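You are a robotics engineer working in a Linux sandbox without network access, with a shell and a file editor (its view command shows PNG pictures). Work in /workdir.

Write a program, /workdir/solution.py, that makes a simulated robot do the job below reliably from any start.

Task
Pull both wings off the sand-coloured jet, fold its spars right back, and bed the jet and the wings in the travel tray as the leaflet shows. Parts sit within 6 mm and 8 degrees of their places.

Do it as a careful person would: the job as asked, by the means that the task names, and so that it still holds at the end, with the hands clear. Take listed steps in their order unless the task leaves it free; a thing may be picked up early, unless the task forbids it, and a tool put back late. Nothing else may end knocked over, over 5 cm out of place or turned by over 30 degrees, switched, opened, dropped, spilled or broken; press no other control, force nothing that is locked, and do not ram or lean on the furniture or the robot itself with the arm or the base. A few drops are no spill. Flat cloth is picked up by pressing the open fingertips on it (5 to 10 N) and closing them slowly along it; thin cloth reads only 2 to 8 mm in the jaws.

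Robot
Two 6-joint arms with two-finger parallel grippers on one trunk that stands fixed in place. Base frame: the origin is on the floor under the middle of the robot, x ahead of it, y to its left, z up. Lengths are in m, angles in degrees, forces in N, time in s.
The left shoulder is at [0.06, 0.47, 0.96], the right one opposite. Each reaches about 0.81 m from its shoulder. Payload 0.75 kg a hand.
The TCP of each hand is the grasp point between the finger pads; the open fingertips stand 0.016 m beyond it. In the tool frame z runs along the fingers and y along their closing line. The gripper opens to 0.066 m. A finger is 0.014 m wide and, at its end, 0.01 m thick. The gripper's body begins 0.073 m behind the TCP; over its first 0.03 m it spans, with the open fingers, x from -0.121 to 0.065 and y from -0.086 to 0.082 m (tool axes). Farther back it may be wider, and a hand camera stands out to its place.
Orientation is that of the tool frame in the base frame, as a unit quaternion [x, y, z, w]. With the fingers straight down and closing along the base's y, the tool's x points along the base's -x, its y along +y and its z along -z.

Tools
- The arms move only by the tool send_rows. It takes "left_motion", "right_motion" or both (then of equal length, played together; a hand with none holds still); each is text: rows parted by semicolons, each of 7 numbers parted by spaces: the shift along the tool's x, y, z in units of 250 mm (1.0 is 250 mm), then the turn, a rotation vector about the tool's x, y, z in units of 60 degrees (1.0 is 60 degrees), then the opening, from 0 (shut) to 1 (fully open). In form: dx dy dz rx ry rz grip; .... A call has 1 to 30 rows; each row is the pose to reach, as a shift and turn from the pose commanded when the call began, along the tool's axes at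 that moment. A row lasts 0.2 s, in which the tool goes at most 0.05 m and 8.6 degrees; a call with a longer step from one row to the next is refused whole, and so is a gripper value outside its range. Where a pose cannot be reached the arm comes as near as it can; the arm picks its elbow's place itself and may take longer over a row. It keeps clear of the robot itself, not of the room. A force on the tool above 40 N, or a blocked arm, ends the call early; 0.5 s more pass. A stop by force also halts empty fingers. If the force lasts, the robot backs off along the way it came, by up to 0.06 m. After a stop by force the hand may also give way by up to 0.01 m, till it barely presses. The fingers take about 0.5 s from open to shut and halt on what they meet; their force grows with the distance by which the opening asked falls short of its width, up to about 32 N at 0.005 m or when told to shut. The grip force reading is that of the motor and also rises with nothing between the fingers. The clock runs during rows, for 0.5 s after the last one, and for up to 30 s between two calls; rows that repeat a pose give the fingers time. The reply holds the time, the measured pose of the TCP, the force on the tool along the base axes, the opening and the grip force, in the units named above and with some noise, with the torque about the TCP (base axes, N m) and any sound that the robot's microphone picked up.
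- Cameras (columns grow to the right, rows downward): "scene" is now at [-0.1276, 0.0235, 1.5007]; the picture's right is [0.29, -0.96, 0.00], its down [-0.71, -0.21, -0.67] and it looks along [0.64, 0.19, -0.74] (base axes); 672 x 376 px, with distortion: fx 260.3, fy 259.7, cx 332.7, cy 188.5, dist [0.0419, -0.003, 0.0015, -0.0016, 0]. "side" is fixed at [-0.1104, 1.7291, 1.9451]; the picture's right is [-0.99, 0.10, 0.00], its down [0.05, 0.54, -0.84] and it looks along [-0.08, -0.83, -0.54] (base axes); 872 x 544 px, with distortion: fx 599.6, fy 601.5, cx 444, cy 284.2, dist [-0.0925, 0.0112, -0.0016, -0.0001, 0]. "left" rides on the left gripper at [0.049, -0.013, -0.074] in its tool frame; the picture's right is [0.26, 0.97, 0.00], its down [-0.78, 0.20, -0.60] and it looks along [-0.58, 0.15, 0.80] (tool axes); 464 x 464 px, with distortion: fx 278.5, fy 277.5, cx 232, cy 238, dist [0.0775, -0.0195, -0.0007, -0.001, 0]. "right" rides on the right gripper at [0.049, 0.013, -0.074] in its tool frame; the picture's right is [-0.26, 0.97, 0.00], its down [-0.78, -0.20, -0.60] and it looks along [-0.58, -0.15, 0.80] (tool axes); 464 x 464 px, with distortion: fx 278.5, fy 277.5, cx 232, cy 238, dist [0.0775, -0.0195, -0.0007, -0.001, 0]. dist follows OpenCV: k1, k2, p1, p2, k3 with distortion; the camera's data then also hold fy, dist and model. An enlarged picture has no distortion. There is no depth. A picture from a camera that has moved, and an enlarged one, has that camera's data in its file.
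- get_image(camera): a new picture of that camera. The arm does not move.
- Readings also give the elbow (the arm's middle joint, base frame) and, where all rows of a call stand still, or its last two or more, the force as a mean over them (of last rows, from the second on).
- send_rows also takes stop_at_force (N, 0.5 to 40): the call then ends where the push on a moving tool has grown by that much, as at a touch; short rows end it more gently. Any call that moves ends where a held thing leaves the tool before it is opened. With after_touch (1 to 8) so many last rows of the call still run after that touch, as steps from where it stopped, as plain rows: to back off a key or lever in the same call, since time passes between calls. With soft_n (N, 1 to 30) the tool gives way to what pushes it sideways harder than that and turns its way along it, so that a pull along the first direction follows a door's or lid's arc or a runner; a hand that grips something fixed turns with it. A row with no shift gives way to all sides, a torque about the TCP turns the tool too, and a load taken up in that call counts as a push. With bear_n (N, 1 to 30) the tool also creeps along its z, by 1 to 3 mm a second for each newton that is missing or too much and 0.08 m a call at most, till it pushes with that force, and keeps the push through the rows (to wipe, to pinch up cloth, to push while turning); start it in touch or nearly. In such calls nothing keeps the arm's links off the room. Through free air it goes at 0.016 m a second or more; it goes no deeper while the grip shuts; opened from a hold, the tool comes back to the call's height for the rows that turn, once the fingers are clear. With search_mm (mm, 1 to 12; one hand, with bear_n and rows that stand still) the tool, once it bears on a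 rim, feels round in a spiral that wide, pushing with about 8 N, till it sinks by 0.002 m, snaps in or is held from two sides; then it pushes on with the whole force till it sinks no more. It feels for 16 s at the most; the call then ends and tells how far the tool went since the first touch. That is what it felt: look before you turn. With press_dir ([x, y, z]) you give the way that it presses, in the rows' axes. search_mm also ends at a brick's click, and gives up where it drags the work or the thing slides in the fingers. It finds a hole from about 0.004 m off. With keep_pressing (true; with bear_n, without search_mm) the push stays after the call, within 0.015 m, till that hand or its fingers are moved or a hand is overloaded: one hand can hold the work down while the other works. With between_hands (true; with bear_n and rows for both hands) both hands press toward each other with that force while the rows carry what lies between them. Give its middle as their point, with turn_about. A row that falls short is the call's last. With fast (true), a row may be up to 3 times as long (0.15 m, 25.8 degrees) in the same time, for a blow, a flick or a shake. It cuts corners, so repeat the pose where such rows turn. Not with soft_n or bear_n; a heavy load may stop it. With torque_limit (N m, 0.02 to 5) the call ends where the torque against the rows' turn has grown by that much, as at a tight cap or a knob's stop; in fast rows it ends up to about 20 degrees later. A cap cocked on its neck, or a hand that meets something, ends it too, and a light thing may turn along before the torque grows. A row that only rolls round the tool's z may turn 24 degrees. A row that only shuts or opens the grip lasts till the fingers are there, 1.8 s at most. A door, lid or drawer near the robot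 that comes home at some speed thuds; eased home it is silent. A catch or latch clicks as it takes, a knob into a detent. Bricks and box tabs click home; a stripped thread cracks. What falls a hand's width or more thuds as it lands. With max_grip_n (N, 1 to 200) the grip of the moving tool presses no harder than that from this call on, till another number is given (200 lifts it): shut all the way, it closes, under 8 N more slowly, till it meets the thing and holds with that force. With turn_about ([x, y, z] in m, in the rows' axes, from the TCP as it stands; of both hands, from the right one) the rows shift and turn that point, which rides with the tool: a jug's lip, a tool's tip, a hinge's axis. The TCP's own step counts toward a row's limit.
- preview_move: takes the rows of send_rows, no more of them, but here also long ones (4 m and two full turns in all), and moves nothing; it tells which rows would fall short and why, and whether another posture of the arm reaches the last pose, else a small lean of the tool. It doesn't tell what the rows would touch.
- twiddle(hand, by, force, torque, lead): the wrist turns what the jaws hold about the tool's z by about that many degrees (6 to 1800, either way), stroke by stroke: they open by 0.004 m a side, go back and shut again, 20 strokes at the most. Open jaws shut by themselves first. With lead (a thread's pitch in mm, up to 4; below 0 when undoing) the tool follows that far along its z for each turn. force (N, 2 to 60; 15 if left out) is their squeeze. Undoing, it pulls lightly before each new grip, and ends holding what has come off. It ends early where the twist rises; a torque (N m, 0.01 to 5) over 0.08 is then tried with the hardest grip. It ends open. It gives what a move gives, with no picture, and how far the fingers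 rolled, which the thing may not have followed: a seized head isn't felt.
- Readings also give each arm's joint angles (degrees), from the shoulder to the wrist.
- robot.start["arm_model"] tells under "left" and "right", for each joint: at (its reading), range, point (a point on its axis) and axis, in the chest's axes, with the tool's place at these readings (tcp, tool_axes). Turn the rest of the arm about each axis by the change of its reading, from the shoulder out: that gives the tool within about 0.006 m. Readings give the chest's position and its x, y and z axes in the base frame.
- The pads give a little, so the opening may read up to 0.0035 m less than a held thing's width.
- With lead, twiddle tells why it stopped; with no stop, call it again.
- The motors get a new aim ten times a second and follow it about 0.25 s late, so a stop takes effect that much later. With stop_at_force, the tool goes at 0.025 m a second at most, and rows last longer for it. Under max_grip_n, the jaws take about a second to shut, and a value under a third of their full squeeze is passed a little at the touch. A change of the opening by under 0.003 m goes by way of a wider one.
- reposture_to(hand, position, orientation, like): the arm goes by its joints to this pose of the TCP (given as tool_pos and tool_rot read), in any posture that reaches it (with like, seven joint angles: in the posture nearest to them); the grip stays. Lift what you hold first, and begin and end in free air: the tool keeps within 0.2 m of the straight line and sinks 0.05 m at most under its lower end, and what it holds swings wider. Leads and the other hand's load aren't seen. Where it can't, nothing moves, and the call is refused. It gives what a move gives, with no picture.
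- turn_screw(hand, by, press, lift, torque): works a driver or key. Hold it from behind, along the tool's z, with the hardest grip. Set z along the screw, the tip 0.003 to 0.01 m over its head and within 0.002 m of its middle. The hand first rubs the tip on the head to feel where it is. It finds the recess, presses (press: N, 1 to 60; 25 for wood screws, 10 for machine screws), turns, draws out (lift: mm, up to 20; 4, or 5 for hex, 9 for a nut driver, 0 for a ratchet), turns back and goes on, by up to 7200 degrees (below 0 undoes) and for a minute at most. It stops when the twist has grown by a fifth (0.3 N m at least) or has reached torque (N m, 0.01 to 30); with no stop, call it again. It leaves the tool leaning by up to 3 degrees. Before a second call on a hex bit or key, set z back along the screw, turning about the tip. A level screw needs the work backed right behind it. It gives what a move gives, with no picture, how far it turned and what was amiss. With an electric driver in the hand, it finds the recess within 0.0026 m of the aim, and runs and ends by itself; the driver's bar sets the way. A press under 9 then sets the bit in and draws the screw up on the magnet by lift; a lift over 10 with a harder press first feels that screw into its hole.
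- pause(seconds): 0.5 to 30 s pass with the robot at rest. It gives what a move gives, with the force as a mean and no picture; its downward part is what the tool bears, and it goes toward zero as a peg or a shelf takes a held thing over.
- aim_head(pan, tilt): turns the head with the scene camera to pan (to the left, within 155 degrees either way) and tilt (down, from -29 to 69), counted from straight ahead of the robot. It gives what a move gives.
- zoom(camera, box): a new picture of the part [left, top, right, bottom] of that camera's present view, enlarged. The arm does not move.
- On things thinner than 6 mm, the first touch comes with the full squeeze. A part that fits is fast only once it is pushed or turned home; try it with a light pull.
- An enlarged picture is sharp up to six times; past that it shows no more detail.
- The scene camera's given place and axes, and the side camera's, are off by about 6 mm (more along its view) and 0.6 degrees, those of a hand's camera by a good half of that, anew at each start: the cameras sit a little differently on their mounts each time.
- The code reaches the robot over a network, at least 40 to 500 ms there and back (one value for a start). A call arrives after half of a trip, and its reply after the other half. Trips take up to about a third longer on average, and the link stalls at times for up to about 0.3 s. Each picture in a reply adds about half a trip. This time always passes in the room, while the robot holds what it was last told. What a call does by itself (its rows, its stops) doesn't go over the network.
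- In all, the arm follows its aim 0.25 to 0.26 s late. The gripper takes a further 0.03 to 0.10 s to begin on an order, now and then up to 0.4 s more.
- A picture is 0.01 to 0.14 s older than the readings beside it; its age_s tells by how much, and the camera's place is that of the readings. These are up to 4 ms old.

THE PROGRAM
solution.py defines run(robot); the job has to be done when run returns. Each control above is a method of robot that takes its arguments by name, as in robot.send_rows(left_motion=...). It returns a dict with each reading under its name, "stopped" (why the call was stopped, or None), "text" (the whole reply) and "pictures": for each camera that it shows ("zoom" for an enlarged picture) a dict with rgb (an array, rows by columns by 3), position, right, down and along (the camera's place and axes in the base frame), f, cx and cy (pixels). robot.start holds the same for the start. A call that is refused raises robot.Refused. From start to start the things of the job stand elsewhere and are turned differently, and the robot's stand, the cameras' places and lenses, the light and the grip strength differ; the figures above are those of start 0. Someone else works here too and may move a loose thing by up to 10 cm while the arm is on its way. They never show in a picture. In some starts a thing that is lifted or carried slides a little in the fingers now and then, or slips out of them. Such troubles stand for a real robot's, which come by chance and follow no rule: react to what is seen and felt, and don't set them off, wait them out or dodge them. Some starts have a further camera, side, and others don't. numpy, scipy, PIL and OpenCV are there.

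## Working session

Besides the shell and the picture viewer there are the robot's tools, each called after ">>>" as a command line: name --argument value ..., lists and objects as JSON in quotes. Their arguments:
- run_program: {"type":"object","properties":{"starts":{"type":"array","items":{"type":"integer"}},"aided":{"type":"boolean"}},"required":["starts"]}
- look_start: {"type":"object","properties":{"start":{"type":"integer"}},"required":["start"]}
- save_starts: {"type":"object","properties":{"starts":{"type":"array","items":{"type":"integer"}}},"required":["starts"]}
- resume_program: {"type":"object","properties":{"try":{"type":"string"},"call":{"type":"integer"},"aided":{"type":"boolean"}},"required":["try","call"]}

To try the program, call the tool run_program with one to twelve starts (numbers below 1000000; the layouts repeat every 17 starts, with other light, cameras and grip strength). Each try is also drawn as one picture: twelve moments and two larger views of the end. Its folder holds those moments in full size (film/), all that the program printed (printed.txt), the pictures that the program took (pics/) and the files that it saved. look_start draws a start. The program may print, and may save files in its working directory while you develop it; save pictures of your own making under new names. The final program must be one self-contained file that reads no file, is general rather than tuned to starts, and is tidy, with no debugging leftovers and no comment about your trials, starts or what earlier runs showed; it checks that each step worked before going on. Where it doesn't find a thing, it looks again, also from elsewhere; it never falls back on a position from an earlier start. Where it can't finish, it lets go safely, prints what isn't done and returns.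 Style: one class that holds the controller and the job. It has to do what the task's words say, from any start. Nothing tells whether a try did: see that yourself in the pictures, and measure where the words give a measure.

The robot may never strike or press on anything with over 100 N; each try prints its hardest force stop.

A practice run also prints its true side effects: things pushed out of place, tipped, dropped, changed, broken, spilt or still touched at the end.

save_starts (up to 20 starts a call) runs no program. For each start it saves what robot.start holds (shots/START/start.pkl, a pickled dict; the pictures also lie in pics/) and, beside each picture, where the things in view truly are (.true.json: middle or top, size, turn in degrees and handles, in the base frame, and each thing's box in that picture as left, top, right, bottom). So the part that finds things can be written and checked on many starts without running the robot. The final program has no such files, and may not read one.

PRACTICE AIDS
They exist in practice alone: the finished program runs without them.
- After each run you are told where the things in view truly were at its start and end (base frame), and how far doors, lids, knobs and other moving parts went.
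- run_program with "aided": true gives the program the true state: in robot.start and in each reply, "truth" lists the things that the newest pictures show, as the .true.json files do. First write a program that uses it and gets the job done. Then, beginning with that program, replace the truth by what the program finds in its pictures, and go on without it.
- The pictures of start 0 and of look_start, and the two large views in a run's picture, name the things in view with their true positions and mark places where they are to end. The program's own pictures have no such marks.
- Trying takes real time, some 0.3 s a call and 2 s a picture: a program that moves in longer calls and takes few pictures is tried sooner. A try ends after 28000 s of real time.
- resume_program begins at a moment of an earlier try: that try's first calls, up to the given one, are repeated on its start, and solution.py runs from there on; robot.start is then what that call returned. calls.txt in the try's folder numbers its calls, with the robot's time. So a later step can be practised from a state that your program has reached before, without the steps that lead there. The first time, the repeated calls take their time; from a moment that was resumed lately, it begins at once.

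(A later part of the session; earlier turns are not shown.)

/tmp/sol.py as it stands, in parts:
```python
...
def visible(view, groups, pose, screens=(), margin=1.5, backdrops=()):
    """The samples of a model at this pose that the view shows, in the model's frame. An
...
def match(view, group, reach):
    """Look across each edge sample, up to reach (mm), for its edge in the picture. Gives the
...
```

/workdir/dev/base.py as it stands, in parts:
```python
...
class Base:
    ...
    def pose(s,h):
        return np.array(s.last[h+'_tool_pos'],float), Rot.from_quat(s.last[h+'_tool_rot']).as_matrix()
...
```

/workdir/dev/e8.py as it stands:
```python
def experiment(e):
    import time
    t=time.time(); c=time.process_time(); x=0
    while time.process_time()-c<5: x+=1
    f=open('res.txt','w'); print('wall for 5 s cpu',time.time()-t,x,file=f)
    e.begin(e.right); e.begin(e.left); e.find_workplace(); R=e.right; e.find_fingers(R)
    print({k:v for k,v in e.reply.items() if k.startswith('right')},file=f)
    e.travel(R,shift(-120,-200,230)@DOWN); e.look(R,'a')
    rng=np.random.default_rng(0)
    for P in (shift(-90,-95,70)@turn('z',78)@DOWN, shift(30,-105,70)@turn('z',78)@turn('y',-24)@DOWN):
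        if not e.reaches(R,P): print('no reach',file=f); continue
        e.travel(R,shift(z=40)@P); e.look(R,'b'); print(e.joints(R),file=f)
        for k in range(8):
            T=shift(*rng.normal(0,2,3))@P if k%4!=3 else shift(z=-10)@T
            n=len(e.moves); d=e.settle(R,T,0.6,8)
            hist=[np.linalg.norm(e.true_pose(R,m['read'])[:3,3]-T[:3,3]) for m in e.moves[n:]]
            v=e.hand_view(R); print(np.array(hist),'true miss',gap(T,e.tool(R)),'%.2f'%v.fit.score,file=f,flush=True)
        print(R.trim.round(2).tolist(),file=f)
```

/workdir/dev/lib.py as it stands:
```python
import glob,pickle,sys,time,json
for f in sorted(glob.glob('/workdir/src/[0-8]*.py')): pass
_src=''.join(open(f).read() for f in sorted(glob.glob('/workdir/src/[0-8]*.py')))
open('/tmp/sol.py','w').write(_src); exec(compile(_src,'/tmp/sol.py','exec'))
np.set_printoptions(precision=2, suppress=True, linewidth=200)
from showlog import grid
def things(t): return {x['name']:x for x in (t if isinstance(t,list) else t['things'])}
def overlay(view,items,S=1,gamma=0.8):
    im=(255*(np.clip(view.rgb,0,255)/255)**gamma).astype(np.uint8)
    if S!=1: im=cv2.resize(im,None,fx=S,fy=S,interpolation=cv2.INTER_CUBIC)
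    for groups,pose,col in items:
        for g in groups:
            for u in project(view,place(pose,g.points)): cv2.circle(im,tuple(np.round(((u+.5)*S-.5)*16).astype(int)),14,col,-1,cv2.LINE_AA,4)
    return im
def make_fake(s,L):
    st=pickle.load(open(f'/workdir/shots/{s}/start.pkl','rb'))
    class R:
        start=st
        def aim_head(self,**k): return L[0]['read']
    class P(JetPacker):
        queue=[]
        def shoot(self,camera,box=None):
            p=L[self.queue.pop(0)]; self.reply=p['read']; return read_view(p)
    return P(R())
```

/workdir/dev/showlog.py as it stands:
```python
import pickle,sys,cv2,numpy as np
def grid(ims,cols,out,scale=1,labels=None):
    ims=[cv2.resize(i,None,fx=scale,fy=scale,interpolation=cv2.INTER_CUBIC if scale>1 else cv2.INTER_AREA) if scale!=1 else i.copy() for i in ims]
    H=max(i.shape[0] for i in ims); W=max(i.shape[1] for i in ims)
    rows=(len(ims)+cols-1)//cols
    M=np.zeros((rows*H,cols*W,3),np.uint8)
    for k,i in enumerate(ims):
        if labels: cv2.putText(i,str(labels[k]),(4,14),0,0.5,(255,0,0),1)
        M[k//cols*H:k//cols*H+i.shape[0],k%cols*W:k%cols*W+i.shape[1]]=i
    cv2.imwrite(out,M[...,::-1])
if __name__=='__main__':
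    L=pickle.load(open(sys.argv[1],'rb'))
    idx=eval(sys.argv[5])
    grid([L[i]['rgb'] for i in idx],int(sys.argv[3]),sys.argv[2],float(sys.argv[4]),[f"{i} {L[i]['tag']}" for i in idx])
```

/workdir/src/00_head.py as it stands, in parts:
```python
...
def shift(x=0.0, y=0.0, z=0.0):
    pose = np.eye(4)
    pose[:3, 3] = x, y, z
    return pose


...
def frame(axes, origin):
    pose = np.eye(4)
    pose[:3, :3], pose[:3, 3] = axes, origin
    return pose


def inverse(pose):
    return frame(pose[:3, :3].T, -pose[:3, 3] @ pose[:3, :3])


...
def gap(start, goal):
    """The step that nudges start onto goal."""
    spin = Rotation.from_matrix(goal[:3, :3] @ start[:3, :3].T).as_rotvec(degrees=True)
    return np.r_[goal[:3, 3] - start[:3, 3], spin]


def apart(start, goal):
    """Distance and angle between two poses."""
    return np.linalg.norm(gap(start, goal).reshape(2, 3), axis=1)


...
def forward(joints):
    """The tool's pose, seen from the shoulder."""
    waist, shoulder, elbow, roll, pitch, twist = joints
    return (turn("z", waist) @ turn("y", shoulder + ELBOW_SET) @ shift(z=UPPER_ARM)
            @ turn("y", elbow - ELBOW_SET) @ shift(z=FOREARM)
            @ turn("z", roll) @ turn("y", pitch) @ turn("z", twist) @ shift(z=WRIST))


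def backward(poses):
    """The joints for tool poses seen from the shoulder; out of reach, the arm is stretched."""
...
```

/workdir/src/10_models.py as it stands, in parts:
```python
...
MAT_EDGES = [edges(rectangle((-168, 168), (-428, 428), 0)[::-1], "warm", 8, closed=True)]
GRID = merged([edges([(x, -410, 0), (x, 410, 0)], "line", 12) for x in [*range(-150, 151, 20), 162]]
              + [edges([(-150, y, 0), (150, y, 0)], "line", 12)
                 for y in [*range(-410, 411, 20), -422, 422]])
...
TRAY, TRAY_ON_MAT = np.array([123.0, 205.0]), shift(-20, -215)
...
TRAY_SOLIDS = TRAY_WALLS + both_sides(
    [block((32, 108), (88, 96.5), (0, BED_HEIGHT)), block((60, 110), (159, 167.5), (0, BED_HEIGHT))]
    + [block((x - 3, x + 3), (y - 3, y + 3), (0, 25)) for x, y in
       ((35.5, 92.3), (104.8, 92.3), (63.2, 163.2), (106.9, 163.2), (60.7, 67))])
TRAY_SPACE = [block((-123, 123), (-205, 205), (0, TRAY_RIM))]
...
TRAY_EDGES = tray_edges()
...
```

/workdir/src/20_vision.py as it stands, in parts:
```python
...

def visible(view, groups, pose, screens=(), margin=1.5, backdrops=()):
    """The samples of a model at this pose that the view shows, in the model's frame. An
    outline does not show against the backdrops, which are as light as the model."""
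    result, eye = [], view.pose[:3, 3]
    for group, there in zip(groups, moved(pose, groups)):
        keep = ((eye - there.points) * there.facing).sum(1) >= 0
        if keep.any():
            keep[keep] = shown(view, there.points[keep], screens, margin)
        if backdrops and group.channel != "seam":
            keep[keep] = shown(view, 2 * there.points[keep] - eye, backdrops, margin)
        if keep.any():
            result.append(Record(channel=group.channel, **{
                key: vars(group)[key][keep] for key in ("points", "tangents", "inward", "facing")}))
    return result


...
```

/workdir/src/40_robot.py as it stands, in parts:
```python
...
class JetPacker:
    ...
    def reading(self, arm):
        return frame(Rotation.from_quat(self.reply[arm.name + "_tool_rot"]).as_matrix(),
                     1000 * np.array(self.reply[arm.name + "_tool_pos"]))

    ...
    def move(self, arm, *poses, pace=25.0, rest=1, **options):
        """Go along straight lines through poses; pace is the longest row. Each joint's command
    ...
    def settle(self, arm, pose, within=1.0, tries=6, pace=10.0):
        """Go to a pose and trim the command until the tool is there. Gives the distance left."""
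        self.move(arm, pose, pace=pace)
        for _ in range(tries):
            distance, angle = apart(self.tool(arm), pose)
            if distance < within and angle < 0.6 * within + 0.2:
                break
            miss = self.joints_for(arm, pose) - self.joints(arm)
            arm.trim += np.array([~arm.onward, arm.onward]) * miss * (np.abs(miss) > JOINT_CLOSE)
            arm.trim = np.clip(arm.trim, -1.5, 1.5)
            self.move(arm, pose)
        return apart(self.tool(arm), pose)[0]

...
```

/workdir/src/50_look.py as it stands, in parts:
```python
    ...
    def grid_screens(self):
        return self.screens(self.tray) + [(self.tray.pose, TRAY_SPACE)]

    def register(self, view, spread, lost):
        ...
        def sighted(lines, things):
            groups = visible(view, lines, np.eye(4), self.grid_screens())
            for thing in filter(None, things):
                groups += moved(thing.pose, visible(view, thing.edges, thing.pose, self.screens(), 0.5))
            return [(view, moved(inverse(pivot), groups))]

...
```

```bash
cd /workdir && cat runs/019_start4/res.txt runs/019_start16/res.txt | cut -c1-400; cat > dev/t33.py <<'E'
from bundle import *
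ims=[]
for s in (4,16):
    L=pickle.load(open(f'../runs/019_start{s}/log.pkl','rb'))
    for l in L[:3]:
        v=Record(rgb=l['rgb'].astype(np.float32),pose=l['pose'],focus=l['focus'],middle=l['middle'],bend=l['bend'],size=np.array([464,464]),screens=[])
        ims.append(overlay(v,[(visible(v,GRID+MAT_EDGES,np.eye(4),[(TRAY_ON_MAT,TRAY_SPACE)]),np.eye(4),(255,0,0)),(visible(v,TRAY_EDGES,TRAY_ON_MAT,[(TRAY_ON_MAT,TRAY_SOLIDS)],0.5),TRAY_ON_MAT,(0,255,0))]))
grid(ims,3,'../v/a.png')
E
cd dev; python3 t33.py
```

```text
wall for 5 s cpu 10.08603572845459 7705170
{'right_tool_pos': [0.2601, -0.58, 1.0362], 'right_tool_rot': [0.001, 1.0, 0.002, -0.007], 'right_ft_force': [2.6, -0.6, -0.1], 'right_torque': [0.0, -0.04, 0.0], 'right_width': 0.066, 'right_gripper_force': 0.0, 'right_joint angles': [-28.7, -24.1, 0.0, 118.3, -0.1, 86.6, -28.7], 'right_elbow': [-0.0021, -0.4396, 1.2581]}
[ 48.4  27.5  91.5  -6.4  62.8 -32.1]
[3.7 2.7 1.2 1.7 3.  1.6 0.7 1.6 1.1] true miss [ 4.3 -4.6 -0.   0.3 -0.3 -0.2] 0.40
[2.1 1.9 0.9 2.1 0.5] true miss [-0.3  0.2 -0.3  0.2 -0.1  0. ] 0.41
[1.3 1.1 1.1 0.6] true miss [-0.4  0.4  0.1 -0.2  0.4 -0.1] 0.42
[3.1 0.7 2.8 1.6 0.3] true miss [ 0.  -0.4  0.2 -0.   0.   0.2] 0.45
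[4.4 2.6 1.2 1.2 1.4 0.5] true miss [ 0.3 -0.3  0.7 -0.2 -0.1  0. ] 0.42
[3.4 1.6 0.9 1.7 4.2 0.9 2.6 1.9 1. ] true miss [ 0.1  0.7  0.6  0.1  0.  -0. ] 0.42
[1.7 0.9 1.4 1.4 0.5] true miss [-0.4  0.1 -0.3 -0.2  0.   0.1] 0.43
[2.1 0.9 1.2 1.4 0.9 1.  0.3] true miss [ 0.1 -0.1 -0.5  0.1 -0.1  0.1] 0.44
[[-0.05, -0.36, 0.05, 0.01, 0.07, -0.02], [-0.0, -0.4, -0.19, -0.3, -0.28, -0.28]]
[ 32.2  33.3  84.7  16.8  49.5 -61.1]
[4.6 4.7 1.8 1.5 2.3 1.2 1.4 3.  1.6] true miss [ 0.5  0.7  1.1  0.1 -0.   0.2] 0.34
[0.5] true miss [0.1 0.3 0.4 0.  0.  0.3] 0.35
[2.3 3.1 1.2 0.5] true miss [ 0.4  0.2  0.1  0.2 -0.1  0.2] 0.34
[3.1 2.4 2.  1.1 1.4 1.8 1.4 1.6 1.2] true miss [-0.9 -0.3 -0.8 -0.4 -0.2  0.8] 0.31
[2.3 1.8 1.3 2.5 0.7 0.4] true miss [-0.4 -0.1 -0.  -0.2 -0.1 -0.1] 0.34
[1.5 1.1 1.5 1.  2.4 1.8 2.2 0.5] true miss [-0.4 -0.  -0.3 -0.   0.2  0.3] 0.34
[1.8 1.5 1.  3.1 1.8 2.6 2.2 2.7 2.1] true miss [-0.1  0.3 -2.   0.   0.1 -0.1] 0.35
[2.9 2.4 1.2 0.9 1.6 1.5 0.6 2.7 1.1] true miss [ 0.1 -0.9  0.6 -0.1 -0.3  0.1] 0.32
[[0.07, 0.17, -0.03, 0.57, -0.12, 0.06], [0.09, -0.37, -0.12, -0.07, -0.4, -0.09]]
wall for 5 s cpu 10.145063638687134 9235415
{'right_tool_pos': [0.2647, -0.5725, 1.0388], 'right_tool_rot': [-0.03, 1.0, 0.005, -0.001], 'right_ft_force': [5.5, 6.4, 4.1], 'right_torque': [-0.94, 0.36, 0.24], 'right_width': 0.0658, 'right_gripper_force': 0.0, 'right_joint angles': [-26.9, -24.3, 0.0, 118.0, 0.4, 86.7, -30.4], 'right_elbow': [-0.003, -0.4406, 1.2586]}
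[ 45.   40.9  67.3   1.4  75.4 -32.8]
[4.1 5.6 3.6 1.7 1.6 2.3 1.3 0.6 1.5] true miss [0.5 1.2 0.7 0.1 0.  0. ] 0.24
[1.6 1.  1.  1.7 0.4] true miss [-0.1 -0.2  0.4  0.   0.1 -0.1] 0.25
[1.3 1.  1.2 1.6 0.8 1.1 1.6 1.2 3.8] true miss [ 1.5  0.8  3.4  0.2 -0.4  0. ] 0.23
[4.6 1.3 2.8 2.2 2.9 0.9 2.  1.6 2.3] true miss [ 1.8 -0.1  1.5  0.  -0.   0.2] 0.24
[7.3 1.4 2.8 2.7 1.2 2.  1.7 1.8 0.8] true miss [-0.6  0.1 -0.4 -0.   0.1 -0.1] 0.25
[1.2 1.7 2.2 2.7 1.2 1.9 1.2 1.2 1.6] true miss [ 0.6  0.8  1.2  0.1 -0.1 -0.1] 0.25
[1.1 1.8 1.  2.4 0.6] true miss [-0.5 -0.3  0.2  0.  -0.2 -0. ] 0.25
[0.8 3.3 1.4 3.  0.7 0.5] true miss [-0.3 -0.3  0.1 -0.1 -0.  -0. ] 0.27
[[0.03, -0.42, 0.33, 0.29, 0.06, 0.21], [0.06, -0.47, -0.2, -0.14, -0.26, 0.05]]
[ 30.4  47.3  58.2  21.6  62.8 -55. ]
[5.  2.9 3.4 1.9 7.  2.  3.3 2.7 3. ] true miss [ 0.  -0.8 -2.8 -0.3  0.2  0.2] 0.24
[2.3 1.6 1.6 1.6 4.  2.7 0.5] true miss [ 0.  -0.4  0.2 -0.1  0.  -0.2] 0.25
[2.9 2.4 5.5 0.9 1.1 1.3 1.3 1.2 3.3] true miss [-1.9 -0.6 -2.6 -0.3  0.3  0.1] 0.24
[3.4 1.4 3.3 2.7 1.5 1.9 1.1 4.1 1.3] true miss [ 0.9  0.5 -0.7  0.  -0.3 -0.2] 0.23
[1.4 3.  0.6] true miss [ 0.   0.6 -0.2 -0.2  0.2  0.1] 0.24
[2.8 1.8 1.4 0.5] true miss [-0.3 -0.3 -0.3 -0.1  0.1  0.2] 0.23
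[0.6 1.3 1.5 0.2] true miss [-0.  -0.1 -0.2  0.1 -0.1 -0.1] 0.24
[1.3 1.8 5.1 1.2 2.2 1.5 2.7 0.7 1.2] true miss [ 0.4  0.2  1.  -0.1  0.3  0.1] 0.24
[[-0.01, -0.19, -0.18, 0.53, 0.35, 0.33], [-0.07, -0.52, -0.5, 0.1, -0.19, -0.15]]
```

View /workdir/v/a.png

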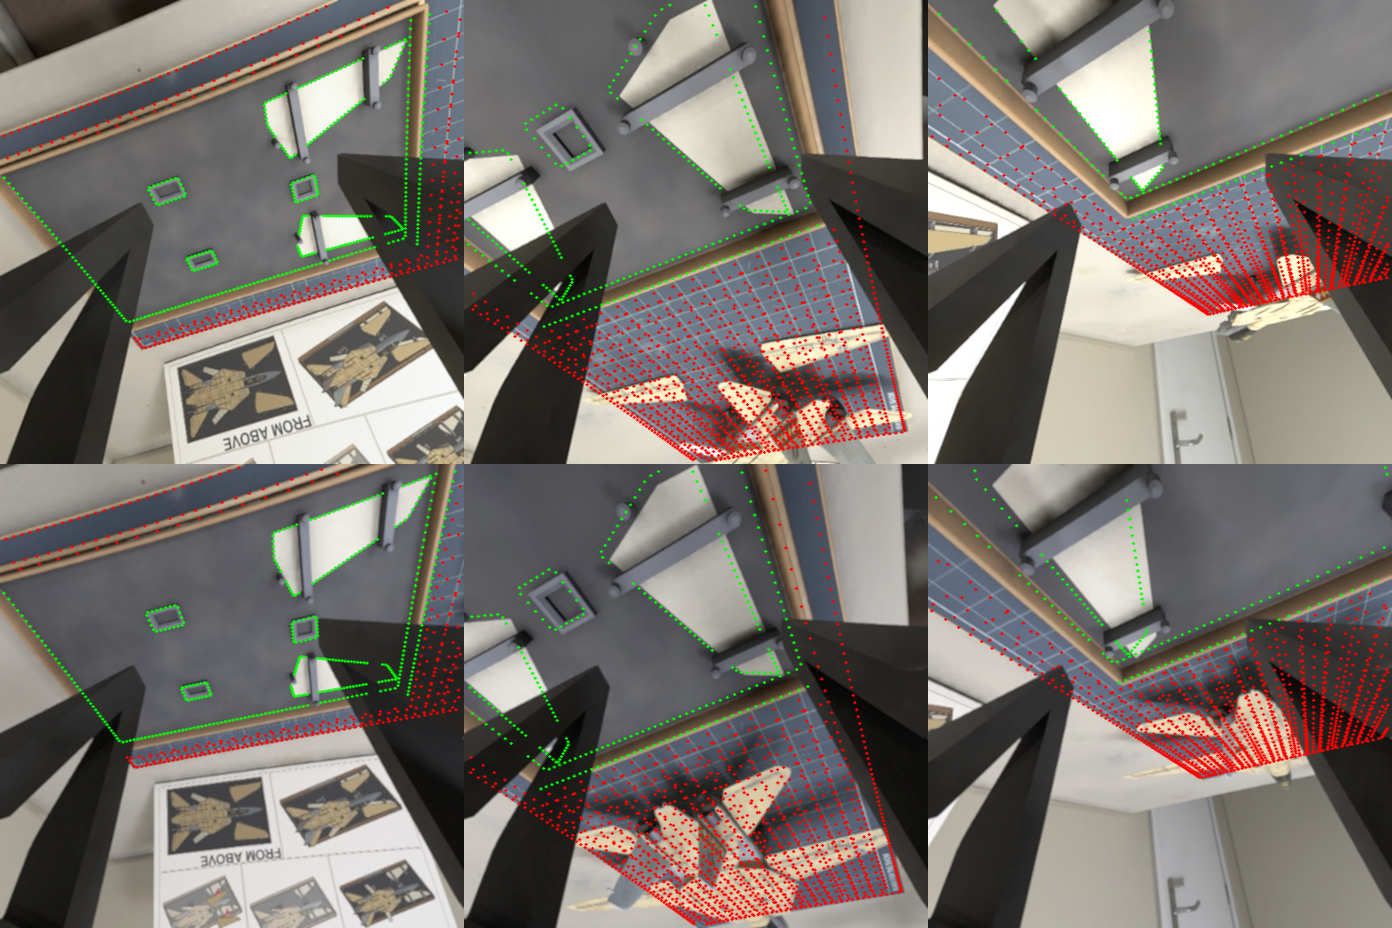

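```bash
cd /workdir/dev && cat > t32.py <<'E'
from lib import *
np.set_printoptions(formatter={'float':lambda x:'%5.2f'%x})
for r,a,b in (('019_start16',22,52),('019_start16',78,100)):
    M=pickle.load(open(f'../runs/{r}/moves.pkl','rb'))
    print(r); last=None
    for m in M[a:b]:
        print(m['rows'],'dcmd',m['aim']-m['aim0'],'moved',m['read']-m['read0'],'lead',m['aim']-m['read'], '' if last is None or np.abs(m['read0']-last).max()<1e-6 else 'creep '+str(m['read0']-last)); last=m['read']
E
python3 t32.py
```

```text
019_start16
2 dcmd [ 0.00  0.12 -0.22 -0.00 -0.27 -0.00] moved [ 0.04  0.11 -0.31 -0.01  0.09  0.04] lead [ 0.20 -0.28 -1.08  0.13 -0.10  0.00] 
2 dcmd [ 0.00  0.00  0.56 -0.00 -0.28 -0.00] moved [-0.05  0.01  0.04  0.07 -0.52 -0.09] lead [ 0.25 -0.29 -0.56  0.06  0.14  0.09] 
2 dcmd [ 0.00  0.00  0.00  0.00  0.36  0.00] moved [-0.01 -0.06  0.42  0.27 -0.15 -0.12] lead [ 0.27 -0.23 -0.98 -0.21  0.65  0.21] 
2 dcmd [ 0.00  0.00 -0.47 -0.30  0.39  0.30] moved [ 0.05  0.13 -0.58 -0.55  0.95  0.43] lead [ 0.22 -0.37 -0.87  0.05  0.09  0.08] 
2 dcmd [ 0.00 -1.71  0.10  0.00 -0.51 -0.00] moved [-0.01 -0.29 -0.08  0.03 -0.44 -0.02] lead [ 0.23 -1.78 -0.70  0.02  0.03  0.10] 
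3 dcmd [ 0.00  2.50  0.42  0.00 -1.28 -0.00] moved [ 0.03  1.13 -0.06 -0.12 -1.18  0.21] lead [ 0.19 -0.42 -0.22  0.14 -0.08 -0.11] 
2 dcmd [ 0.00  0.00  0.76 -0.06 -0.22  0.06] moved [ 0.05  0.30  0.15  0.06  0.12 -0.14] lead [ 0.15 -0.72  0.39  0.01 -0.42  0.09] 
2 dcmd [-0.48 -1.63  0.61  0.22 -0.34  0.00] moved [-0.25 -0.08  0.52  0.15 -0.22  0.10] lead [-0.09 -2.27  0.48  0.09 -0.55 -0.01] 
2 dcmd [ 0.40 -0.29  0.09  0.00  0.00 -0.00] moved [ 0.27 -0.43  0.68 -0.01 -0.48  0.18] lead [ 0.04 -2.13 -0.10  0.10 -0.06 -0.19] 
2 dcmd [-0.24  1.57 -1.36 -0.00  0.52 -0.40] moved [-0.06 -0.02 -0.80  0.20  0.58 -0.60] lead [-0.13 -0.54 -0.66 -0.10 -0.13  0.01] 
2 dcmd [ 0.00  0.18  0.77 -0.00 -0.16  0.00] moved [-0.03  0.04  0.61  0.01 -0.65 -0.05] lead [-0.10 -0.40 -0.50 -0.10  0.37  0.06] 
2 dcmd [ 0.00  0.14 -0.56  0.00 -0.06  0.07] moved [ 0.04  0.34 -0.38 -0.08  0.40  0.08] lead [-0.15 -0.59 -0.67 -0.02 -0.10  0.06] 
2 dcmd [-0.06 -1.72 -0.00 -0.00  0.00  0.00] moved [-0.10  0.12 -0.39 -0.14  0.17 -0.05] lead [-0.11 -2.44 -0.29  0.12 -0.26  0.10] 
2 dcmd [-0.00 -0.33  0.16  0.00 -0.00 -0.00] moved [-0.10 -0.24 -0.09  0.10  0.20 -0.13] lead [-0.01 -2.53 -0.04  0.02 -0.46  0.23] 
3 dcmd [ 0.35 -2.15  1.78 -0.00  0.41  0.16] moved [ 0.14 -2.36  1.40 -0.10  0.05  0.19] lead [ 0.20 -2.32  0.33  0.12 -0.11  0.20] 
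2 dcmd [ 0.16  1.83  0.84 -0.00  0.00  0.32] moved [ 0.25  0.10  1.02  0.03  0.03  0.39] lead [ 0.12 -0.58  0.15  0.09 -0.14  0.13] 
2 dcmd [-0.35  0.00 -0.62  0.00 -0.00  0.00] moved [-0.19  0.03  0.24  0.12 -0.28  0.01] lead [-0.05 -0.61 -0.70 -0.03  0.14  0.12] 
2 dcmd [ 0.26  0.00 -0.42 -0.00  0.26  0.00] moved [ 0.04  0.04 -0.07 -0.12  0.04  0.00] lead [ 0.17 -0.65 -1.05  0.09  0.36  0.11] 
2 dcmd [ 0.05  0.00 -0.35  0.00  0.22 -0.00] moved [ 0.06  0.05 -0.74  0.11  0.57  0.04] lead [ 0.16 -0.70 -0.66 -0.01  0.02  0.08] 
2 dcmd [ 0.00 -1.72  1.21  0.00  0.01  0.00] moved [ 0.04 -0.19  0.58  0.04 -0.05 -0.05] lead [ 0.12 -2.23 -0.04 -0.06  0.07  0.13] 
2 dcmd [-0.00  1.62 -0.81 -0.00 -0.29 -0.00] moved [ 0.03  0.04 -0.40 -0.05 -0.10  0.12] lead [ 0.09 -0.65 -0.45 -0.00 -0.13  0.01] 
2 dcmd [-0.22 -0.00  0.62 -0.00 -0.20  0.00] moved [-0.05  0.06 -0.06  0.11 -0.13 -0.09] lead [-0.08 -0.71  0.23 -0.11 -0.20  0.10] 
2 dcmd [ 0.00  0.00  0.27  0.00  0.00  0.00] moved [ 0.02 -0.01  0.34 -0.09 -0.09  0.05] lead [-0.10 -0.70  0.16 -0.02 -0.11  0.05] 
2 dcmd [ 0.37  0.04  0.45  0.00 -0.50  0.23] moved [ 0.04  0.06  0.33  0.01 -0.39  0.03] lead [ 0.23 -0.72  0.29 -0.02 -0.22  0.25] 
2 dcmd [ 0.14  0.00 -0.00  0.00  0.00  0.00] moved [ 0.14 -0.01  0.30  0.02 -0.17  0.06] lead [ 0.23 -0.71 -0.01 -0.05 -0.05  0.19] 
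2 dcmd [ 0.00 -0.00 -0.68  0.00  0.00  0.00] moved [ 0.13 -0.00 -0.01 -0.10  0.14  0.17] lead [ 0.10 -0.71 -0.68  0.05 -0.19  0.02] 
2 dcmd [-0.28  0.00 -0.23 -0.00  0.00 -0.00] moved [-0.02  0.02 -0.68  0.06  0.20 -0.04] lead [-0.16 -0.73 -0.22 -0.01 -0.38  0.06] 
2 dcmd [-0.11  0.00  0.67  0.00 -0.25  0.00] moved [-0.14  0.01  0.40 -0.01 -0.52  0.09] lead [-0.13 -0.73  0.05  0.00 -0.11 -0.03] 
2 dcmd [ 0.00  0.00  0.00 -0.00  0.40  0.00] moved [-0.05  0.05  0.26  0.04  0.04 -0.06] lead [-0.09 -0.78 -0.21 -0.04  0.25  0.03] 
2 dcmd [ 0.26 -1.53 -0.22  0.00  0.23 -0.00] moved [ 0.00 -0.04 -0.45  0.03  0.84 -0.07] lead [ 0.17 -2.27  0.03 -0.07 -0.36  0.10] 
019_start16
2 dcmd [-0.00  0.16 -0.60 -0.00  0.60  0.32] moved [ 0.03  0.10 -0.32 -0.18  0.51  0.25] lead [-0.01 -0.52 -1.09  0.13  0.17  0.23] 
2 dcmd [-0.09 -0.00 -0.28  0.24 -0.00  0.00] moved [ 0.01  0.01 -0.84  0.06  0.30  0.60] lead [-0.10 -0.53 -0.53  0.32 -0.13 -0.37] 
2 dcmd [-0.07  0.00  0.82  0.22 -0.04  0.07] moved [-0.05  0.15 -0.06  0.07  0.19 -0.06] lead [-0.12 -0.68  0.35  0.47 -0.36 -0.23] 
2 dcmd [ 0.00 -1.61  0.62  0.00 -0.40 -0.46] moved [-0.00 -0.17  0.69 -0.04 -0.41 -0.15] lead [-0.12 -2.12  0.29  0.51 -0.35 -0.54] 
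2 dcmd [ 0.28  1.70  0.09  0.02 -0.31  0.08] moved [ 0.14  0.12 -0.34 -0.11  0.31  0.03] lead [ 0.02 -0.54  0.71  0.63 -0.97 -0.49] 
2 dcmd [-0.00  0.14  0.36  0.32 -0.61 -0.26] moved [ 0.02  0.45  0.26  0.59 -0.68 -0.40] lead [ 0.00 -0.84  0.81  0.36 -0.89 -0.35] 
2 dcmd [ 0.00 -1.66  0.10 -0.50  0.00  0.00] moved [-0.00 -0.11  0.73 -0.36 -0.70 -0.16] lead [ 0.00 -2.39  0.17  0.22 -0.20 -0.18] 
2 dcmd [-0.00 -0.22 -1.34  0.00  0.84  0.12] moved [-0.05 -0.27 -0.53  0.00  0.71  0.05] lead [ 0.05 -2.35 -0.63  0.21 -0.07 -0.11] 
2 dcmd [ 0.06  1.58 -0.10 -0.00  0.00  0.26] moved [ 0.04 -0.10  0.03  0.02 -0.06  0.03] lead [ 0.07 -0.68 -0.76  0.19 -0.01  0.11] 
2 dcmd [-0.00  0.17 -0.13  0.00  0.00 -0.00] moved [ 0.01  0.04 -0.09 -0.01  0.02  0.12] lead [ 0.07 -0.55 -0.80  0.20 -0.04 -0.00] 
2 dcmd [ 0.00  0.13  0.00  0.00 -0.00  0.00] moved [-0.00  0.07 -0.12  0.11  0.08 -0.03] lead [ 0.07 -0.49 -0.68  0.09 -0.12  0.03] 
2 dcmd [ 0.00  0.00  0.00  0.00  0.00  0.00] moved [ 0.01  0.02 -0.02 -0.00 -0.00  0.01] lead [ 0.06 -0.51 -0.66  0.09 -0.12  0.02] 
2 dcmd [-0.00  0.00  0.93 -0.00  0.00 -0.00] moved [ 0.07  0.07  0.46 -0.12  0.01  0.11] lead [-0.01 -0.58 -0.19  0.21 -0.13 -0.09] 
3 dcmd [ 0.00  0.87  0.33  0.31 -1.19 -0.60] moved [ 0.01  0.97  0.16  0.19 -0.99 -0.13] lead [-0.01 -0.68 -0.02  0.32 -0.33 -0.57] 
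2 dcmd [-0.16 -1.79 -0.83  0.00 -0.00 -0.38] moved [ 0.02  0.14 -0.52 -0.02  0.10 -0.54] lead [-0.20 -2.61 -0.33  0.34 -0.42 -0.41] 
2 dcmd [-0.09 -0.31  0.64  0.23 -0.22  0.00] moved [-0.09 -0.48  0.24  0.33 -0.40 -0.03] lead [-0.19 -2.44  0.06  0.24 -0.24 -0.37] 
2 dcmd [ 0.00  1.97  0.00  0.00  0.30 -0.00] moved [-0.06  0.02  0.04  0.00  0.10 -0.21] lead [-0.14 -0.49  0.02  0.23 -0.05 -0.16] 
2 dcmd [ 0.18  0.19  0.00  0.00  0.00  0.46] moved [-0.04  0.36  0.03  0.14  0.10  0.18] lead [ 0.08 -0.66 -0.01  0.09 -0.14  0.12] 
2 dcmd [ 0.09 -1.92 -0.00 -0.02  0.00  0.00] moved [ 0.05  0.01 -0.10 -0.32  0.34  0.35] lead [ 0.12 -2.59  0.09  0.39 -0.48 -0.23] 
2 dcmd [ 0.00 -0.21  0.11 -0.00 -0.12  0.00] moved [-0.00 -0.01 -0.11  0.01  0.00  0.01] lead [ 0.13 -2.79  0.31  0.37 -0.60 -0.24] 
2 dcmd [ 0.00 -0.20  0.22 -0.00 -0.36  0.00] moved [-0.02 -0.36  0.08  0.25 -0.71 -0.37] lead [ 0.15 -2.64  0.45  0.12 -0.24  0.13] 
2 dcmd [ 0.07  2.16  0.14 -0.22  0.12 -0.00] moved [ 0.14  0.23  0.21 -0.39 -0.15  0.46] lead [ 0.07 -0.71  0.37  0.29  0.03 -0.33] 
```

```bash
cd /workdir && python3 - <<'E'
p='src/40_robot.py'; s=open(p).read()
s=s.replace("self.move(arm, pose, pace=pace)\n        for _","self.move(arm, pose, pace=pace, rest=6)\n        for _").replace("            self.move(arm, pose)\n        return apart","            self.move(arm, pose, rest=6)\n        return apart")
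open(p,'w').write(s)
p='src/50_look.py'; s=open(p).read()
s=s.replace("""            groups = visible(view, lines, np.eye(4), self.grid_screens())
            for thing""","""            groups = visible(view, lines, np.eye(4), self.grid_screens(), within=2.3 * view.pose[2, 3])
            for thing""")
open(p,'w').write(s)
p='src/20_vision.py'; s=open(p).read()
s=s.replace("def visible(view, groups, pose, screens=(), margin=1.5, backdrops=()):","def visible(view, groups, pose, screens=(), margin=1.5, backdrops=(), within=np.inf):")
s=s.replace("""        keep = ((eye - there.points) * there.facing).sum(1) >= 0
""","""        keep = ((eye - there.points) * there.facing).sum(1) >= 0
        keep &= np.linalg.norm(eye - there.points, axis=1) < within
""")
open(p,'w').write(s)
p='dev/e8.py'; s=open(p).read()
s=s.replace("<5:","<0.1:").replace("        print(R.trim","""        for k in range(3):
            e.move(R,shift(*rng.normal(0,3,3))@P,rest=0); h=[]; a=e.reading(R)
            for i in range(5): e.reply=e.robot.pause(seconds=0.5); h.append(apart(a,e.reading(R))[0])
            print('creep',np.array(h),file=f)
        print(R.trim""")
open(p,'w').write(s)
E
./build.sh e8.py
```

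```text
(no output)
```

>>> run_program --starts '[4,16]'

```text
start 4: the program ran to its end; ended at 326 s after 176 calls; force stops 0; side effects: none; picture: runs/020_start4/film.png
truly, at the start (base frame, m): sand-coloured jet middle [0.497, 0.278, 0.8], turned -133.0 degrees; sand-coloured port wing middle [0.347, 0.118, 0.753], turned -101.0 degrees; sand-coloured starboard wing middle [0.585, 0.119, 0.753], turned -90.0 degrees; travel board middle [0.455, -0.05, 0.747], turned -90.0 degrees; port stub spar middle [0.405, 0.298, 0.797], turned to 0.0 degrees (shut 48.0, open 0.0); travel tray middle [0.435, -0.265, 0.763], turned -90.0 degrees; starboard stub spar middle [0.524, 0.187, 0.797], turned to 0.0 degrees (shut 48.0, open 0.0)
truly, at the end (base frame, m): sand-coloured jet middle [0.497, 0.278, 0.8], turned -133.0 degrees; sand-coloured port wing middle [0.347, 0.118, 0.753], turned -101.0 degrees; sand-coloured starboard wing middle [0.585, 0.119, 0.753], turned -90.0 degrees; travel board middle [0.455, -0.05, 0.747], turned -90.0 degrees; travel tray middle [0.435, -0.265, 0.763], turned -90.0 degrees; travel leaflet middle [0.76, -0.251, 0.873], turned -86.0 degrees; starboard stub spar middle [0.524, 0.187, 0.797], turned to 0.0 degrees (shut 48.0, open 0.0); port stub spar middle [0.405, 0.298, 0.797], turned to 0.0 degrees (shut 48.0, open 0.0)
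truly, parts that move: port stub spar turns from 48 (shut) to 0 (open) degrees: 0 at the start, 0 to 0 on the way, 0 at the end; starboard stub spar turns from 48 (shut) to 0 (open) degrees: 0 at the start, 0 to 0 on the way, 0 at the end
   look 0 a 0.73 n384 [  6.6 -17.3  -1.1  -0.   -0.3  -0. ]
   look 1 b 0.69 n392 [ 2.1 -1.6 -1.  -0.1 -0.3 -0.2]
   look 2 b 0.82 n270 [ 1.6 -0.6 -1.  -0.1 -0.2 -0.3]

start 16: the program ran to its end; ended at 350 s after 196 calls; force stops 0; side effects: none; picture: runs/020_start16/film.png
truly, at the start (base frame, m): sand-coloured jet middle [0.515, 0.225, 0.8], turned -90.0 degrees; sand-coloured port wing middle [0.395, 0.169, 0.797], turned -90.0 degrees; sand-coloured starboard wing middle [0.635, 0.169, 0.797], turned -90.0 degrees; port stub spar middle [0.434, 0.177, 0.797], turned to 0.0 degrees (shut 48.0, open 0.0); travel tray middle [0.485, -0.215, 0.763], turned -90.0 degrees; travel board middle [0.505, 0.0, 0.747], turned -90.0 degrees
truly, at the end (base frame, m): sand-coloured jet middle [0.515, 0.225, 0.8], turned -90.0 degrees; sand-coloured port wing middle [0.395, 0.169, 0.797], turned -90.0 degrees; sand-coloured starboard wing middle [0.635, 0.169, 0.797], turned -90.0 degrees; travel board middle [0.505, 0.0, 0.747], turned -90.0 degrees; travel tray middle [0.485, -0.215, 0.763], turned -90.0 degrees; port stub spar middle [0.434, 0.177, 0.797], turned to 0.0 degrees (shut 48.0, open 0.0); travel leaflet middle [0.838, -0.213, 0.873], turned -94.0 degrees
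truly, parts that move: port stub spar turns from 48 (shut) to 0 (open) degrees: 0 at the start, 0 to 0 on the way, 0 at the end
   look 0 a 0.64 n294 [ -6.2 -10.7   0.5  -0.2  -0.1   0.1]
   look 1 b 0.41 n235 [-0.7  2.8 -2.1 -0.7 -0.1  0.1]
   look 2 b 0.59 n200 [ 1.3 -1.  -4.4 -0.5  0.3 -0.3]
```

```bash
cd /workdir && tail -n +3 runs/020_start4/res.txt runs/020_start16/res.txt | cut -c1-200
```

```text
==> runs/020_start4/res.txt <==
[ 49.2  27.8  91.4  -7.2  62.5 -30.7]
[4.5 4.4 1.4 2.1 2.2 2.2 0.7 0.6 1. ] true miss [-1.1 -0.1 -0.5  0.   0.1  0.1] 0.80
[1.6 1.6 1.4 2.2 0.8 0.8 0.8 0.7 0.8] true miss [ 0.1 -0.6 -0.5 -0.1 -0.1  0.2] 0.80
[2.7 1.4 1.4 1.4 1.1 0.9 2.2 2.7 0.7] true miss [ 0.3 -0.7  0.1 -0.  -0.1 -0.1] 0.81
[1.8 2.4 0.7 0.8 1.  0.5] true miss [-0.3  0.1  0.   0.2 -0.3 -0.1] 0.86
[1.7 3.  1.5 1.2 0.9 1.1 1.  1.2 1.1] true miss [-1.2 -0.  -0.1 -0.   0.2  0.1] 0.81
[1.4 1.7 1.4 2.2 2.1 1.3 0.6] true miss [-0.4 -0.2  0.4 -0.2 -0.1 -0.3] 0.83
[2.9 1.  0.4] true miss [ 0.2 -0.4  0.3 -0.1  0.3 -0.1] 0.82
[2.3 2.1 0.4] true miss [ 0.3  0.1  0.  -0.2  0.2 -0. ] 0.85
creep [0.6 1.2 1.9 2.4 2.7]
creep [0.3 0.5 0.7 1.  1.2]
creep [0.8 0.9 1.1 1.2 1.4]
[[0.1, -0.09, -0.28, 0.08, 0.35, 0.04], [-0.05, -0.09, -0.62, -0.17, 0.02, 0.05]]
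[ 32.2  33.3  85.3  17.1  49.1 -61.5]
[4.6 1.3 0.7 1.4 2.5 2.1 2.1 1.6 1.8] true miss [-1.1 -1.1 -0.2  0.   0.3  0.3] 0.82
[2.  1.1 0.9 0.9 0.6 0.7 0.9 1.  1.1] true miss [-0.4 -0.5 -1.1 -0.1  0.1  0.1] 0.82
[2.4 0.9 1.9 0.9 3.2 1.2 1.1 3.4 2.7] true miss [ 2.3 -1.1 -0.5 -0.2 -0.2 -0.3] 0.81
[2.3 0.3] true miss [ 0.1 -0.1  0.2 -0.2  0.   0.1] 0.80
[1.2 1.  1.  1.3 0.8 1.  1.2 1.6 1.6] true miss [ 0.2 -1.1 -0.8 -0.1  0.2  0.3] 0.82
[1.9 1.6 1.5 0.8 1.3 0.7 0.8 3.2 2.1] true miss [-1.  -1.1 -1.8 -0.3 -0.  -0.2] 0.82
[2.  0.5] true miss [ 0.4 -0.3 -0.1  0.  -0.3 -0.1] 0.82
[1.4 2.  1.9 0.3] true miss [-0.1  0.1  0.5  0.1  0.2 -0.3] 0.80
creep [1.8 1.9 2.1 2.4 2.6]
creep [1.1 1.3 1.4 1.6 1.6]
creep [0.6 0.8 0.9 1.  1.1]
[[-0.07, -0.18, -0.62, 0.38, 0.54, 0.12], [-0.11, -0.08, -0.5, 0.01, -0.03, -0.1]]

==> runs/020_start16/res.txt <==
[ 46.7  42.   66.   -0.4  75.9 -30.4]
[5.4 6.  0.5] true miss [-0.1  0.2 -0.  -0.1  0.  -0.2] 0.52
[1.7 1.8 2.1 1.  1.7 3.1 2.3 0.9 0.7] true miss [-1.   0.2 -0.4 -0.2  0.1  0.1] 0.53
[1.3 1.1 2.6 1.5 1.5 1.1 1.8 1.5 1.4] true miss [-1.  -0.7 -0.8 -0.4 -0.   0.2] 0.52
[2.8 0.8 5.  4.4 1.9 1.6 1.3 1.5 1.6] true miss [ 0.5  1.7  0.5  0.2 -0.3  0.1] 0.56
[3.8 0.7 1.  1.2 1.9 1.  0.7 0.4] true miss [-0.1  0.  -0.3  0.   0.1 -0.3] 0.54
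[1.3 1.2 1.1 3.9 2.1 1.3 2.3 0.9 0.7] true miss [-0.6 -0.1  0.3 -0.3  0.2  0.1] 0.56
[2.5 1.8 1.7 1.3 1.6 1.4 1.7 3.  2.6] true miss [-1.8 -0.3 -2.  -0.2  0.3 -0.3] 0.56
[2.2 2.5 2.6 4.1 3.9 0.3] true miss [-0.1 -0.4 -0.1 -0.  -0.   0.2] 0.61
creep [0.9 1.4 1.5 1.6 1.7]
creep [0.1 0.3 0.5 1.  1.2]
creep [0.4 0.5 0.5 0.3 0.3]
[[-0.16, 0.05, -0.63, 0.21, 0.39, 0.11], [-0.18, 0.03, -0.27, -0.01, 0.01, -0.22]]
[ 31.5  47.2  59.3  20.9  61.1 -53.5]
[5.7 8.  3.  6.3 5.4 1.1 2.8 4.3 1.8] true miss [ 2.   0.6 -0.1 -0.1  0.5 -0.2] 0.70
[ 1.8  0.6  6.7 12.1  4.2  2.8  3.6  3.1  2.5] true miss [ 0.8  1.7  1.7  0.4 -0.3 -0.3] 0.70
[3.4 1.  2.8 2.1 3.8 2.9 2.8 1.3 1.7] true miss [-0.4  0.6  1.5  0.1 -0.2  0.1] 0.70
[2.  1.4 3.2 2.5 1.5 2.8 4.9 4.8 2.9] true miss [-2.3 -0.9 -1.5 -0.1  0.3 -0.1] 0.81
[4.2 5.7 1.7 0.7 1.1 1.  0.4] true miss [ 0.3 -0.5 -0.1 -0.  -0.3  0.2] 0.70
[0.9 0.8 2.2 1.3 1.4 2.  1.  0.4] true miss [-0.4 -0.   0.2 -0.1  0.1  0.4] 0.71
[2.3 1.5 2.1 0.9 1.1 2.1 0.9 2.1 2.3] true miss [ 1.9 -0.7  1.  -0.2 -0.3 -0.2] 0.70
[4.8 4.6 3.9 2.9 1.1 0.4] true miss [-0.2  0.2  0.1 -0.   0.1  0.2] 0.80
creep [1.2 1.7 2.  2.3 2.9]
creep [1.  1.2 1.3 1.4 1.5]
creep [0.5 0.6 0.7 1.  1.2]
[[-0.11, 0.42, -0.77, 0.44, 0.41, -0.07], [-0.21, -0.09, -0.98, 0.09, 0.06, -0.17]]
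```

```bash
cd /workdir/dev && head -30 ../runs/020_start16/calls.txt | cut -c1-150 | tail -12; cat > t34.py <<'E'
from lib import *
from scipy.optimize import least_squares
import re
np.set_printoptions(formatter={'float':lambda x:'%6.2f'%x})
for r in ('019_start16','020_start16','019_start4','020_start4'):
    M=pickle.load(open(f'../runs/{r}/moves.pkl','rb'))
    T={}
    for l in open(f'../runs/{r}/calls.txt'):
        m=re.match(r'\s*(\d+)\D+?([\d.]+) ?s',l)
        if m: T[int(m[1])]=float(m[2])
    M=[m for m in M if m['arm']=='right' and m['rows']<=9 and np.abs(m['read']-m['read0']).max()<4]
    M=M[:45]
    print(r,len(M))
    for j in range(6):
        def res(p):
            g,b,t1,t2=p; out=[]
            for m in M:
                q=m['read0'][j]; dur=m['rows']*.2+.5; n=max(1,m['rows']-(6 if r[:3]=='020' else 1))
                for t in np.arange(-.4,dur,0.05):
                    a=m['aim0'][j]+(m['aim'][j]-m['aim0'][j])*np.clip((t-.2)/(.2*n),0,1); e=a-q-g
                    c=np.clip(e,-b,b); q+=0.05*(c/t1+(e-c)/t2)
                out.append(q-m['read'][j])
            return out
        f=least_squares(res,[[0,-1.2,-.3,0,0,0][j],[.1,.8,.4,.2,.2,.2][j],4,.15],bounds=([-3,0,.2,.05],[3,3,60,2]),loss='soft_l1',f_scale=.1)
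        print('  ',j,f.x,'rms %.3f'%np.sqrt(np.mean(f.fun**2)),'moves rms %.2f'%np.std([m['read'][j]-m['read0'][j] for m in M]))
E
python3 t34.py
```

```text
19 40.5 s send_rows
20 42.5 s send_rows
21 44.6 s send_rows
22 46.7 s send_rows
23 48.8 s send_rows
24 50.9 s send_rows
25 52.9 s send_rows
26 55.0 s send_rows
27 57.1 s send_rows
28 57.3 s get_image
29 59.6 s send_rows
30 61.6 s send_rows
019_start16 45
   0 [ -0.01   0.22  11.16   0.22] rms 0.063 moves rms 0.11
   1 [ -1.32   1.00  29.45   0.06] rms 0.149 moves rms 0.46
   2 [ -0.37   0.39   5.92   0.49] rms 0.239 moves rms 0.48
   3 [  0.03   0.10   1.15   0.05] rms 0.072 moves rms 0.13
   4 [  0.05   0.30   2.27   0.07] rms 0.226 moves rms 0.38
   5 [ -0.01   0.17   7.50   0.08] rms 0.084 moves rms 0.15
020_start16 45
   0 [ -0.03   0.29  12.00   0.50] rms 0.072 moves rms 0.12
   1 [ -1.14   1.03  23.29   0.05] rms 0.152 moves rms 0.41
   2 [ -0.52   0.59   5.93   0.49] rms 0.249 moves rms 0.48
   3 [  0.03   0.02  32.96   1.11] rms 0.073 moves rms 0.15
   4 [  0.08   0.24   2.58   0.33] rms 0.199 moves rms 0.37
   5 [  0.05   0.32  12.51   1.53] rms 0.117 moves rms 0.21
019_start4 45
   0 [ -0.14   0.17  59.77   0.05] rms 0.050 moves rms 0.14
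   1 [ -1.06   0.94  14.48   0.12] rms 0.160 moves rms 0.42
   2 [ -0.43   0.58   4.78   0.05] rms 0.246 moves rms 0.48
   3 [  0.04   0.16   2.55   0.20] rms 0.081 moves rms 0.14
   4 [  0.09   0.13   9.40   0.11] rms 0.238 moves rms 0.61
   5 [ -0.08   0.11  59.82   0.06] rms 0.117 moves rms 0.16
020_start4 45
   0 [ -0.02   0.21   9.36   0.06] rms 0.063 moves rms 0.09
   1 [ -0.99   0.77  24.60   0.05] rms 0.101 moves rms 0.39
   2 [ -0.47   0.38  12.52   0.05] rms 0.144 moves rms 0.30
   3 [ -0.03   0.21  19.74   0.05] rms 0.104 moves rms 0.16
   4 [  0.08   0.71   1.94   0.20] rms 0.213 moves rms 0.41
   5 [ -0.02   0.76   3.10   0.85] rms 0.100 moves rms 0.15
```

```bash
cd /workdir/dev && cat > t35.py <<'E'
from lib import *
np.set_printoptions(formatter={'float':lambda x:'%6.2f'%x})
for r in ('017_start4','018_start6','017_start12'):
    L=pickle.load(open(f'../runs/{r}/log.pkl','rb')); D=[];E=[]
    for l in L:
        R=l['read']; 
        for name,side in(('left',1),):
            q=np.array(R[name+'_joint angles'])[[0,1,3,4,5,6]]; S=shift(60,side*470,960)
            T=frame(Rotation.from_quat(R[name+'_tool_rot']).as_matrix(),1000*np.array(R[name+'_tool_pos']))
            D.append(gap(S@forward(q),T)); E.append(backward(inverse(S)@T)-q)
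    print(r,len(D),np.mean(D,0),np.std(D,0),'\n   ',np.mean(E,0),np.std(E,0))
    print(np.array([l['read']['right_joint angles']+[1000*x for x in l['read']['right_tool_pos']]+[1000*x for x in l['read']['right_tool_rot']] for l in L[:6]]))
    print([l['read']['chest position'] for l in L[:4]], L[0]['read']['chest axes'],L[3]['read']['chest axes'])
E
python3 t35.py; cat ../start0/pics/000_left.json
```

```text
017_start4 14 [ -0.21 -663.21   0.49  13.75  -0.05 101.53] [  0.20  38.46   0.36   1.25   0.06   5.32] 
    [-94.11  -0.11   0.12  28.67  -0.00 -198.20] [ 18.11   0.06   0.09  40.07   0.09  24.25]
[[-28.70 -24.10   0.00 118.30  -0.10  86.80 -28.60 259.50 -579.50 1036.20   1.00 1000.00   3.00  -9.00]
 [-28.70 -24.20   0.00 118.40  -0.10  86.80 -28.60 259.30 -579.50 1036.30   1.00 1000.00   3.00  -8.00]
 [-28.70 -24.20   0.00 118.40  -0.10  86.80 -28.60 259.20 -579.50 1036.40   1.00 1000.00   3.00  -8.00]
 [-28.70 -24.30   0.00 118.40  -0.10  86.80 -28.60 259.10 -579.60 1036.60   1.00 1000.00   3.00  -7.00]
 [-28.70 -24.30   0.00 118.40  -0.10  86.80 -28.60 259.00 -579.60 1036.70   1.00 1000.00   3.00  -7.00]
 [-28.70 -24.30   0.00 118.40  -0.10  86.80 -28.60 258.70 -579.80 1036.70   1.00 1000.00   3.00  -7.00]]
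[[-0.0, 0.0, 0.96], [-0.0, 0.0, 0.96], [-0.0, 0.0, 0.96], [-0.0, 0.0, 0.96]] [[1.0, 0.0, 0.0], [0.0, 1.0, 0.0], [0.0, 0.0, 1.0]] [[1.0, 0.0, 0.0], [0.0, 1.0, 0.0], [0.0, 0.0, 1.0]]
018_start6 0 nan nan 
    nan nan
[]
{"position": [0.3935, 0.3133, 1.0572], "right": [-0.2559, 0.9666, 0.0087], "down": [0.7855, 0.2027, 0.5848], "along": [0.5635, 0.1565, -0.8111], "f": 278.5, "cx": 232.0, "cy": 238.0, "fy": 277.5, "dist": [0.0775, -0.0195, -0.0007, -0.001, 0], "model": "radial", "age_s": 0.04}
numpy/_core/fromnumeric.py:3860: RuntimeWarning: Mean of empty slice.
  return _methods._mean(a, axis=axis, dtype=dtype,
numpy/_core/_methods.py:144: RuntimeWarning: invalid value encountered in scalar divide
  ret = ret.dtype.type(ret / rcount)
numpy/_core/_methods.py:222: RuntimeWarning: Degrees of freedom <= 0 for slice
  ret = _var(a, axis=axis, dtype=dtype, out=out, ddof=ddof,
numpy/_core/_methods.py:180: RuntimeWarning: invalid value encountered in divide
  arrmean = um.true_divide(arrmean, div, out=arrmean,
numpy/_core/_methods.py:214: RuntimeWarning: invalid value encountered in scalar divide
  ret = ret.dtype.type(ret / rcount)
Traceback (most recent call last):
  File "/workdir/dev/t35.py", line 13, in <module>
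    print([l['read']['chest position'] for l in L[:4]], L[0]['read']['chest axes'],L[3]['read']['chest axes'])
                                                        ~^^^
IndexError: list index out of range
```

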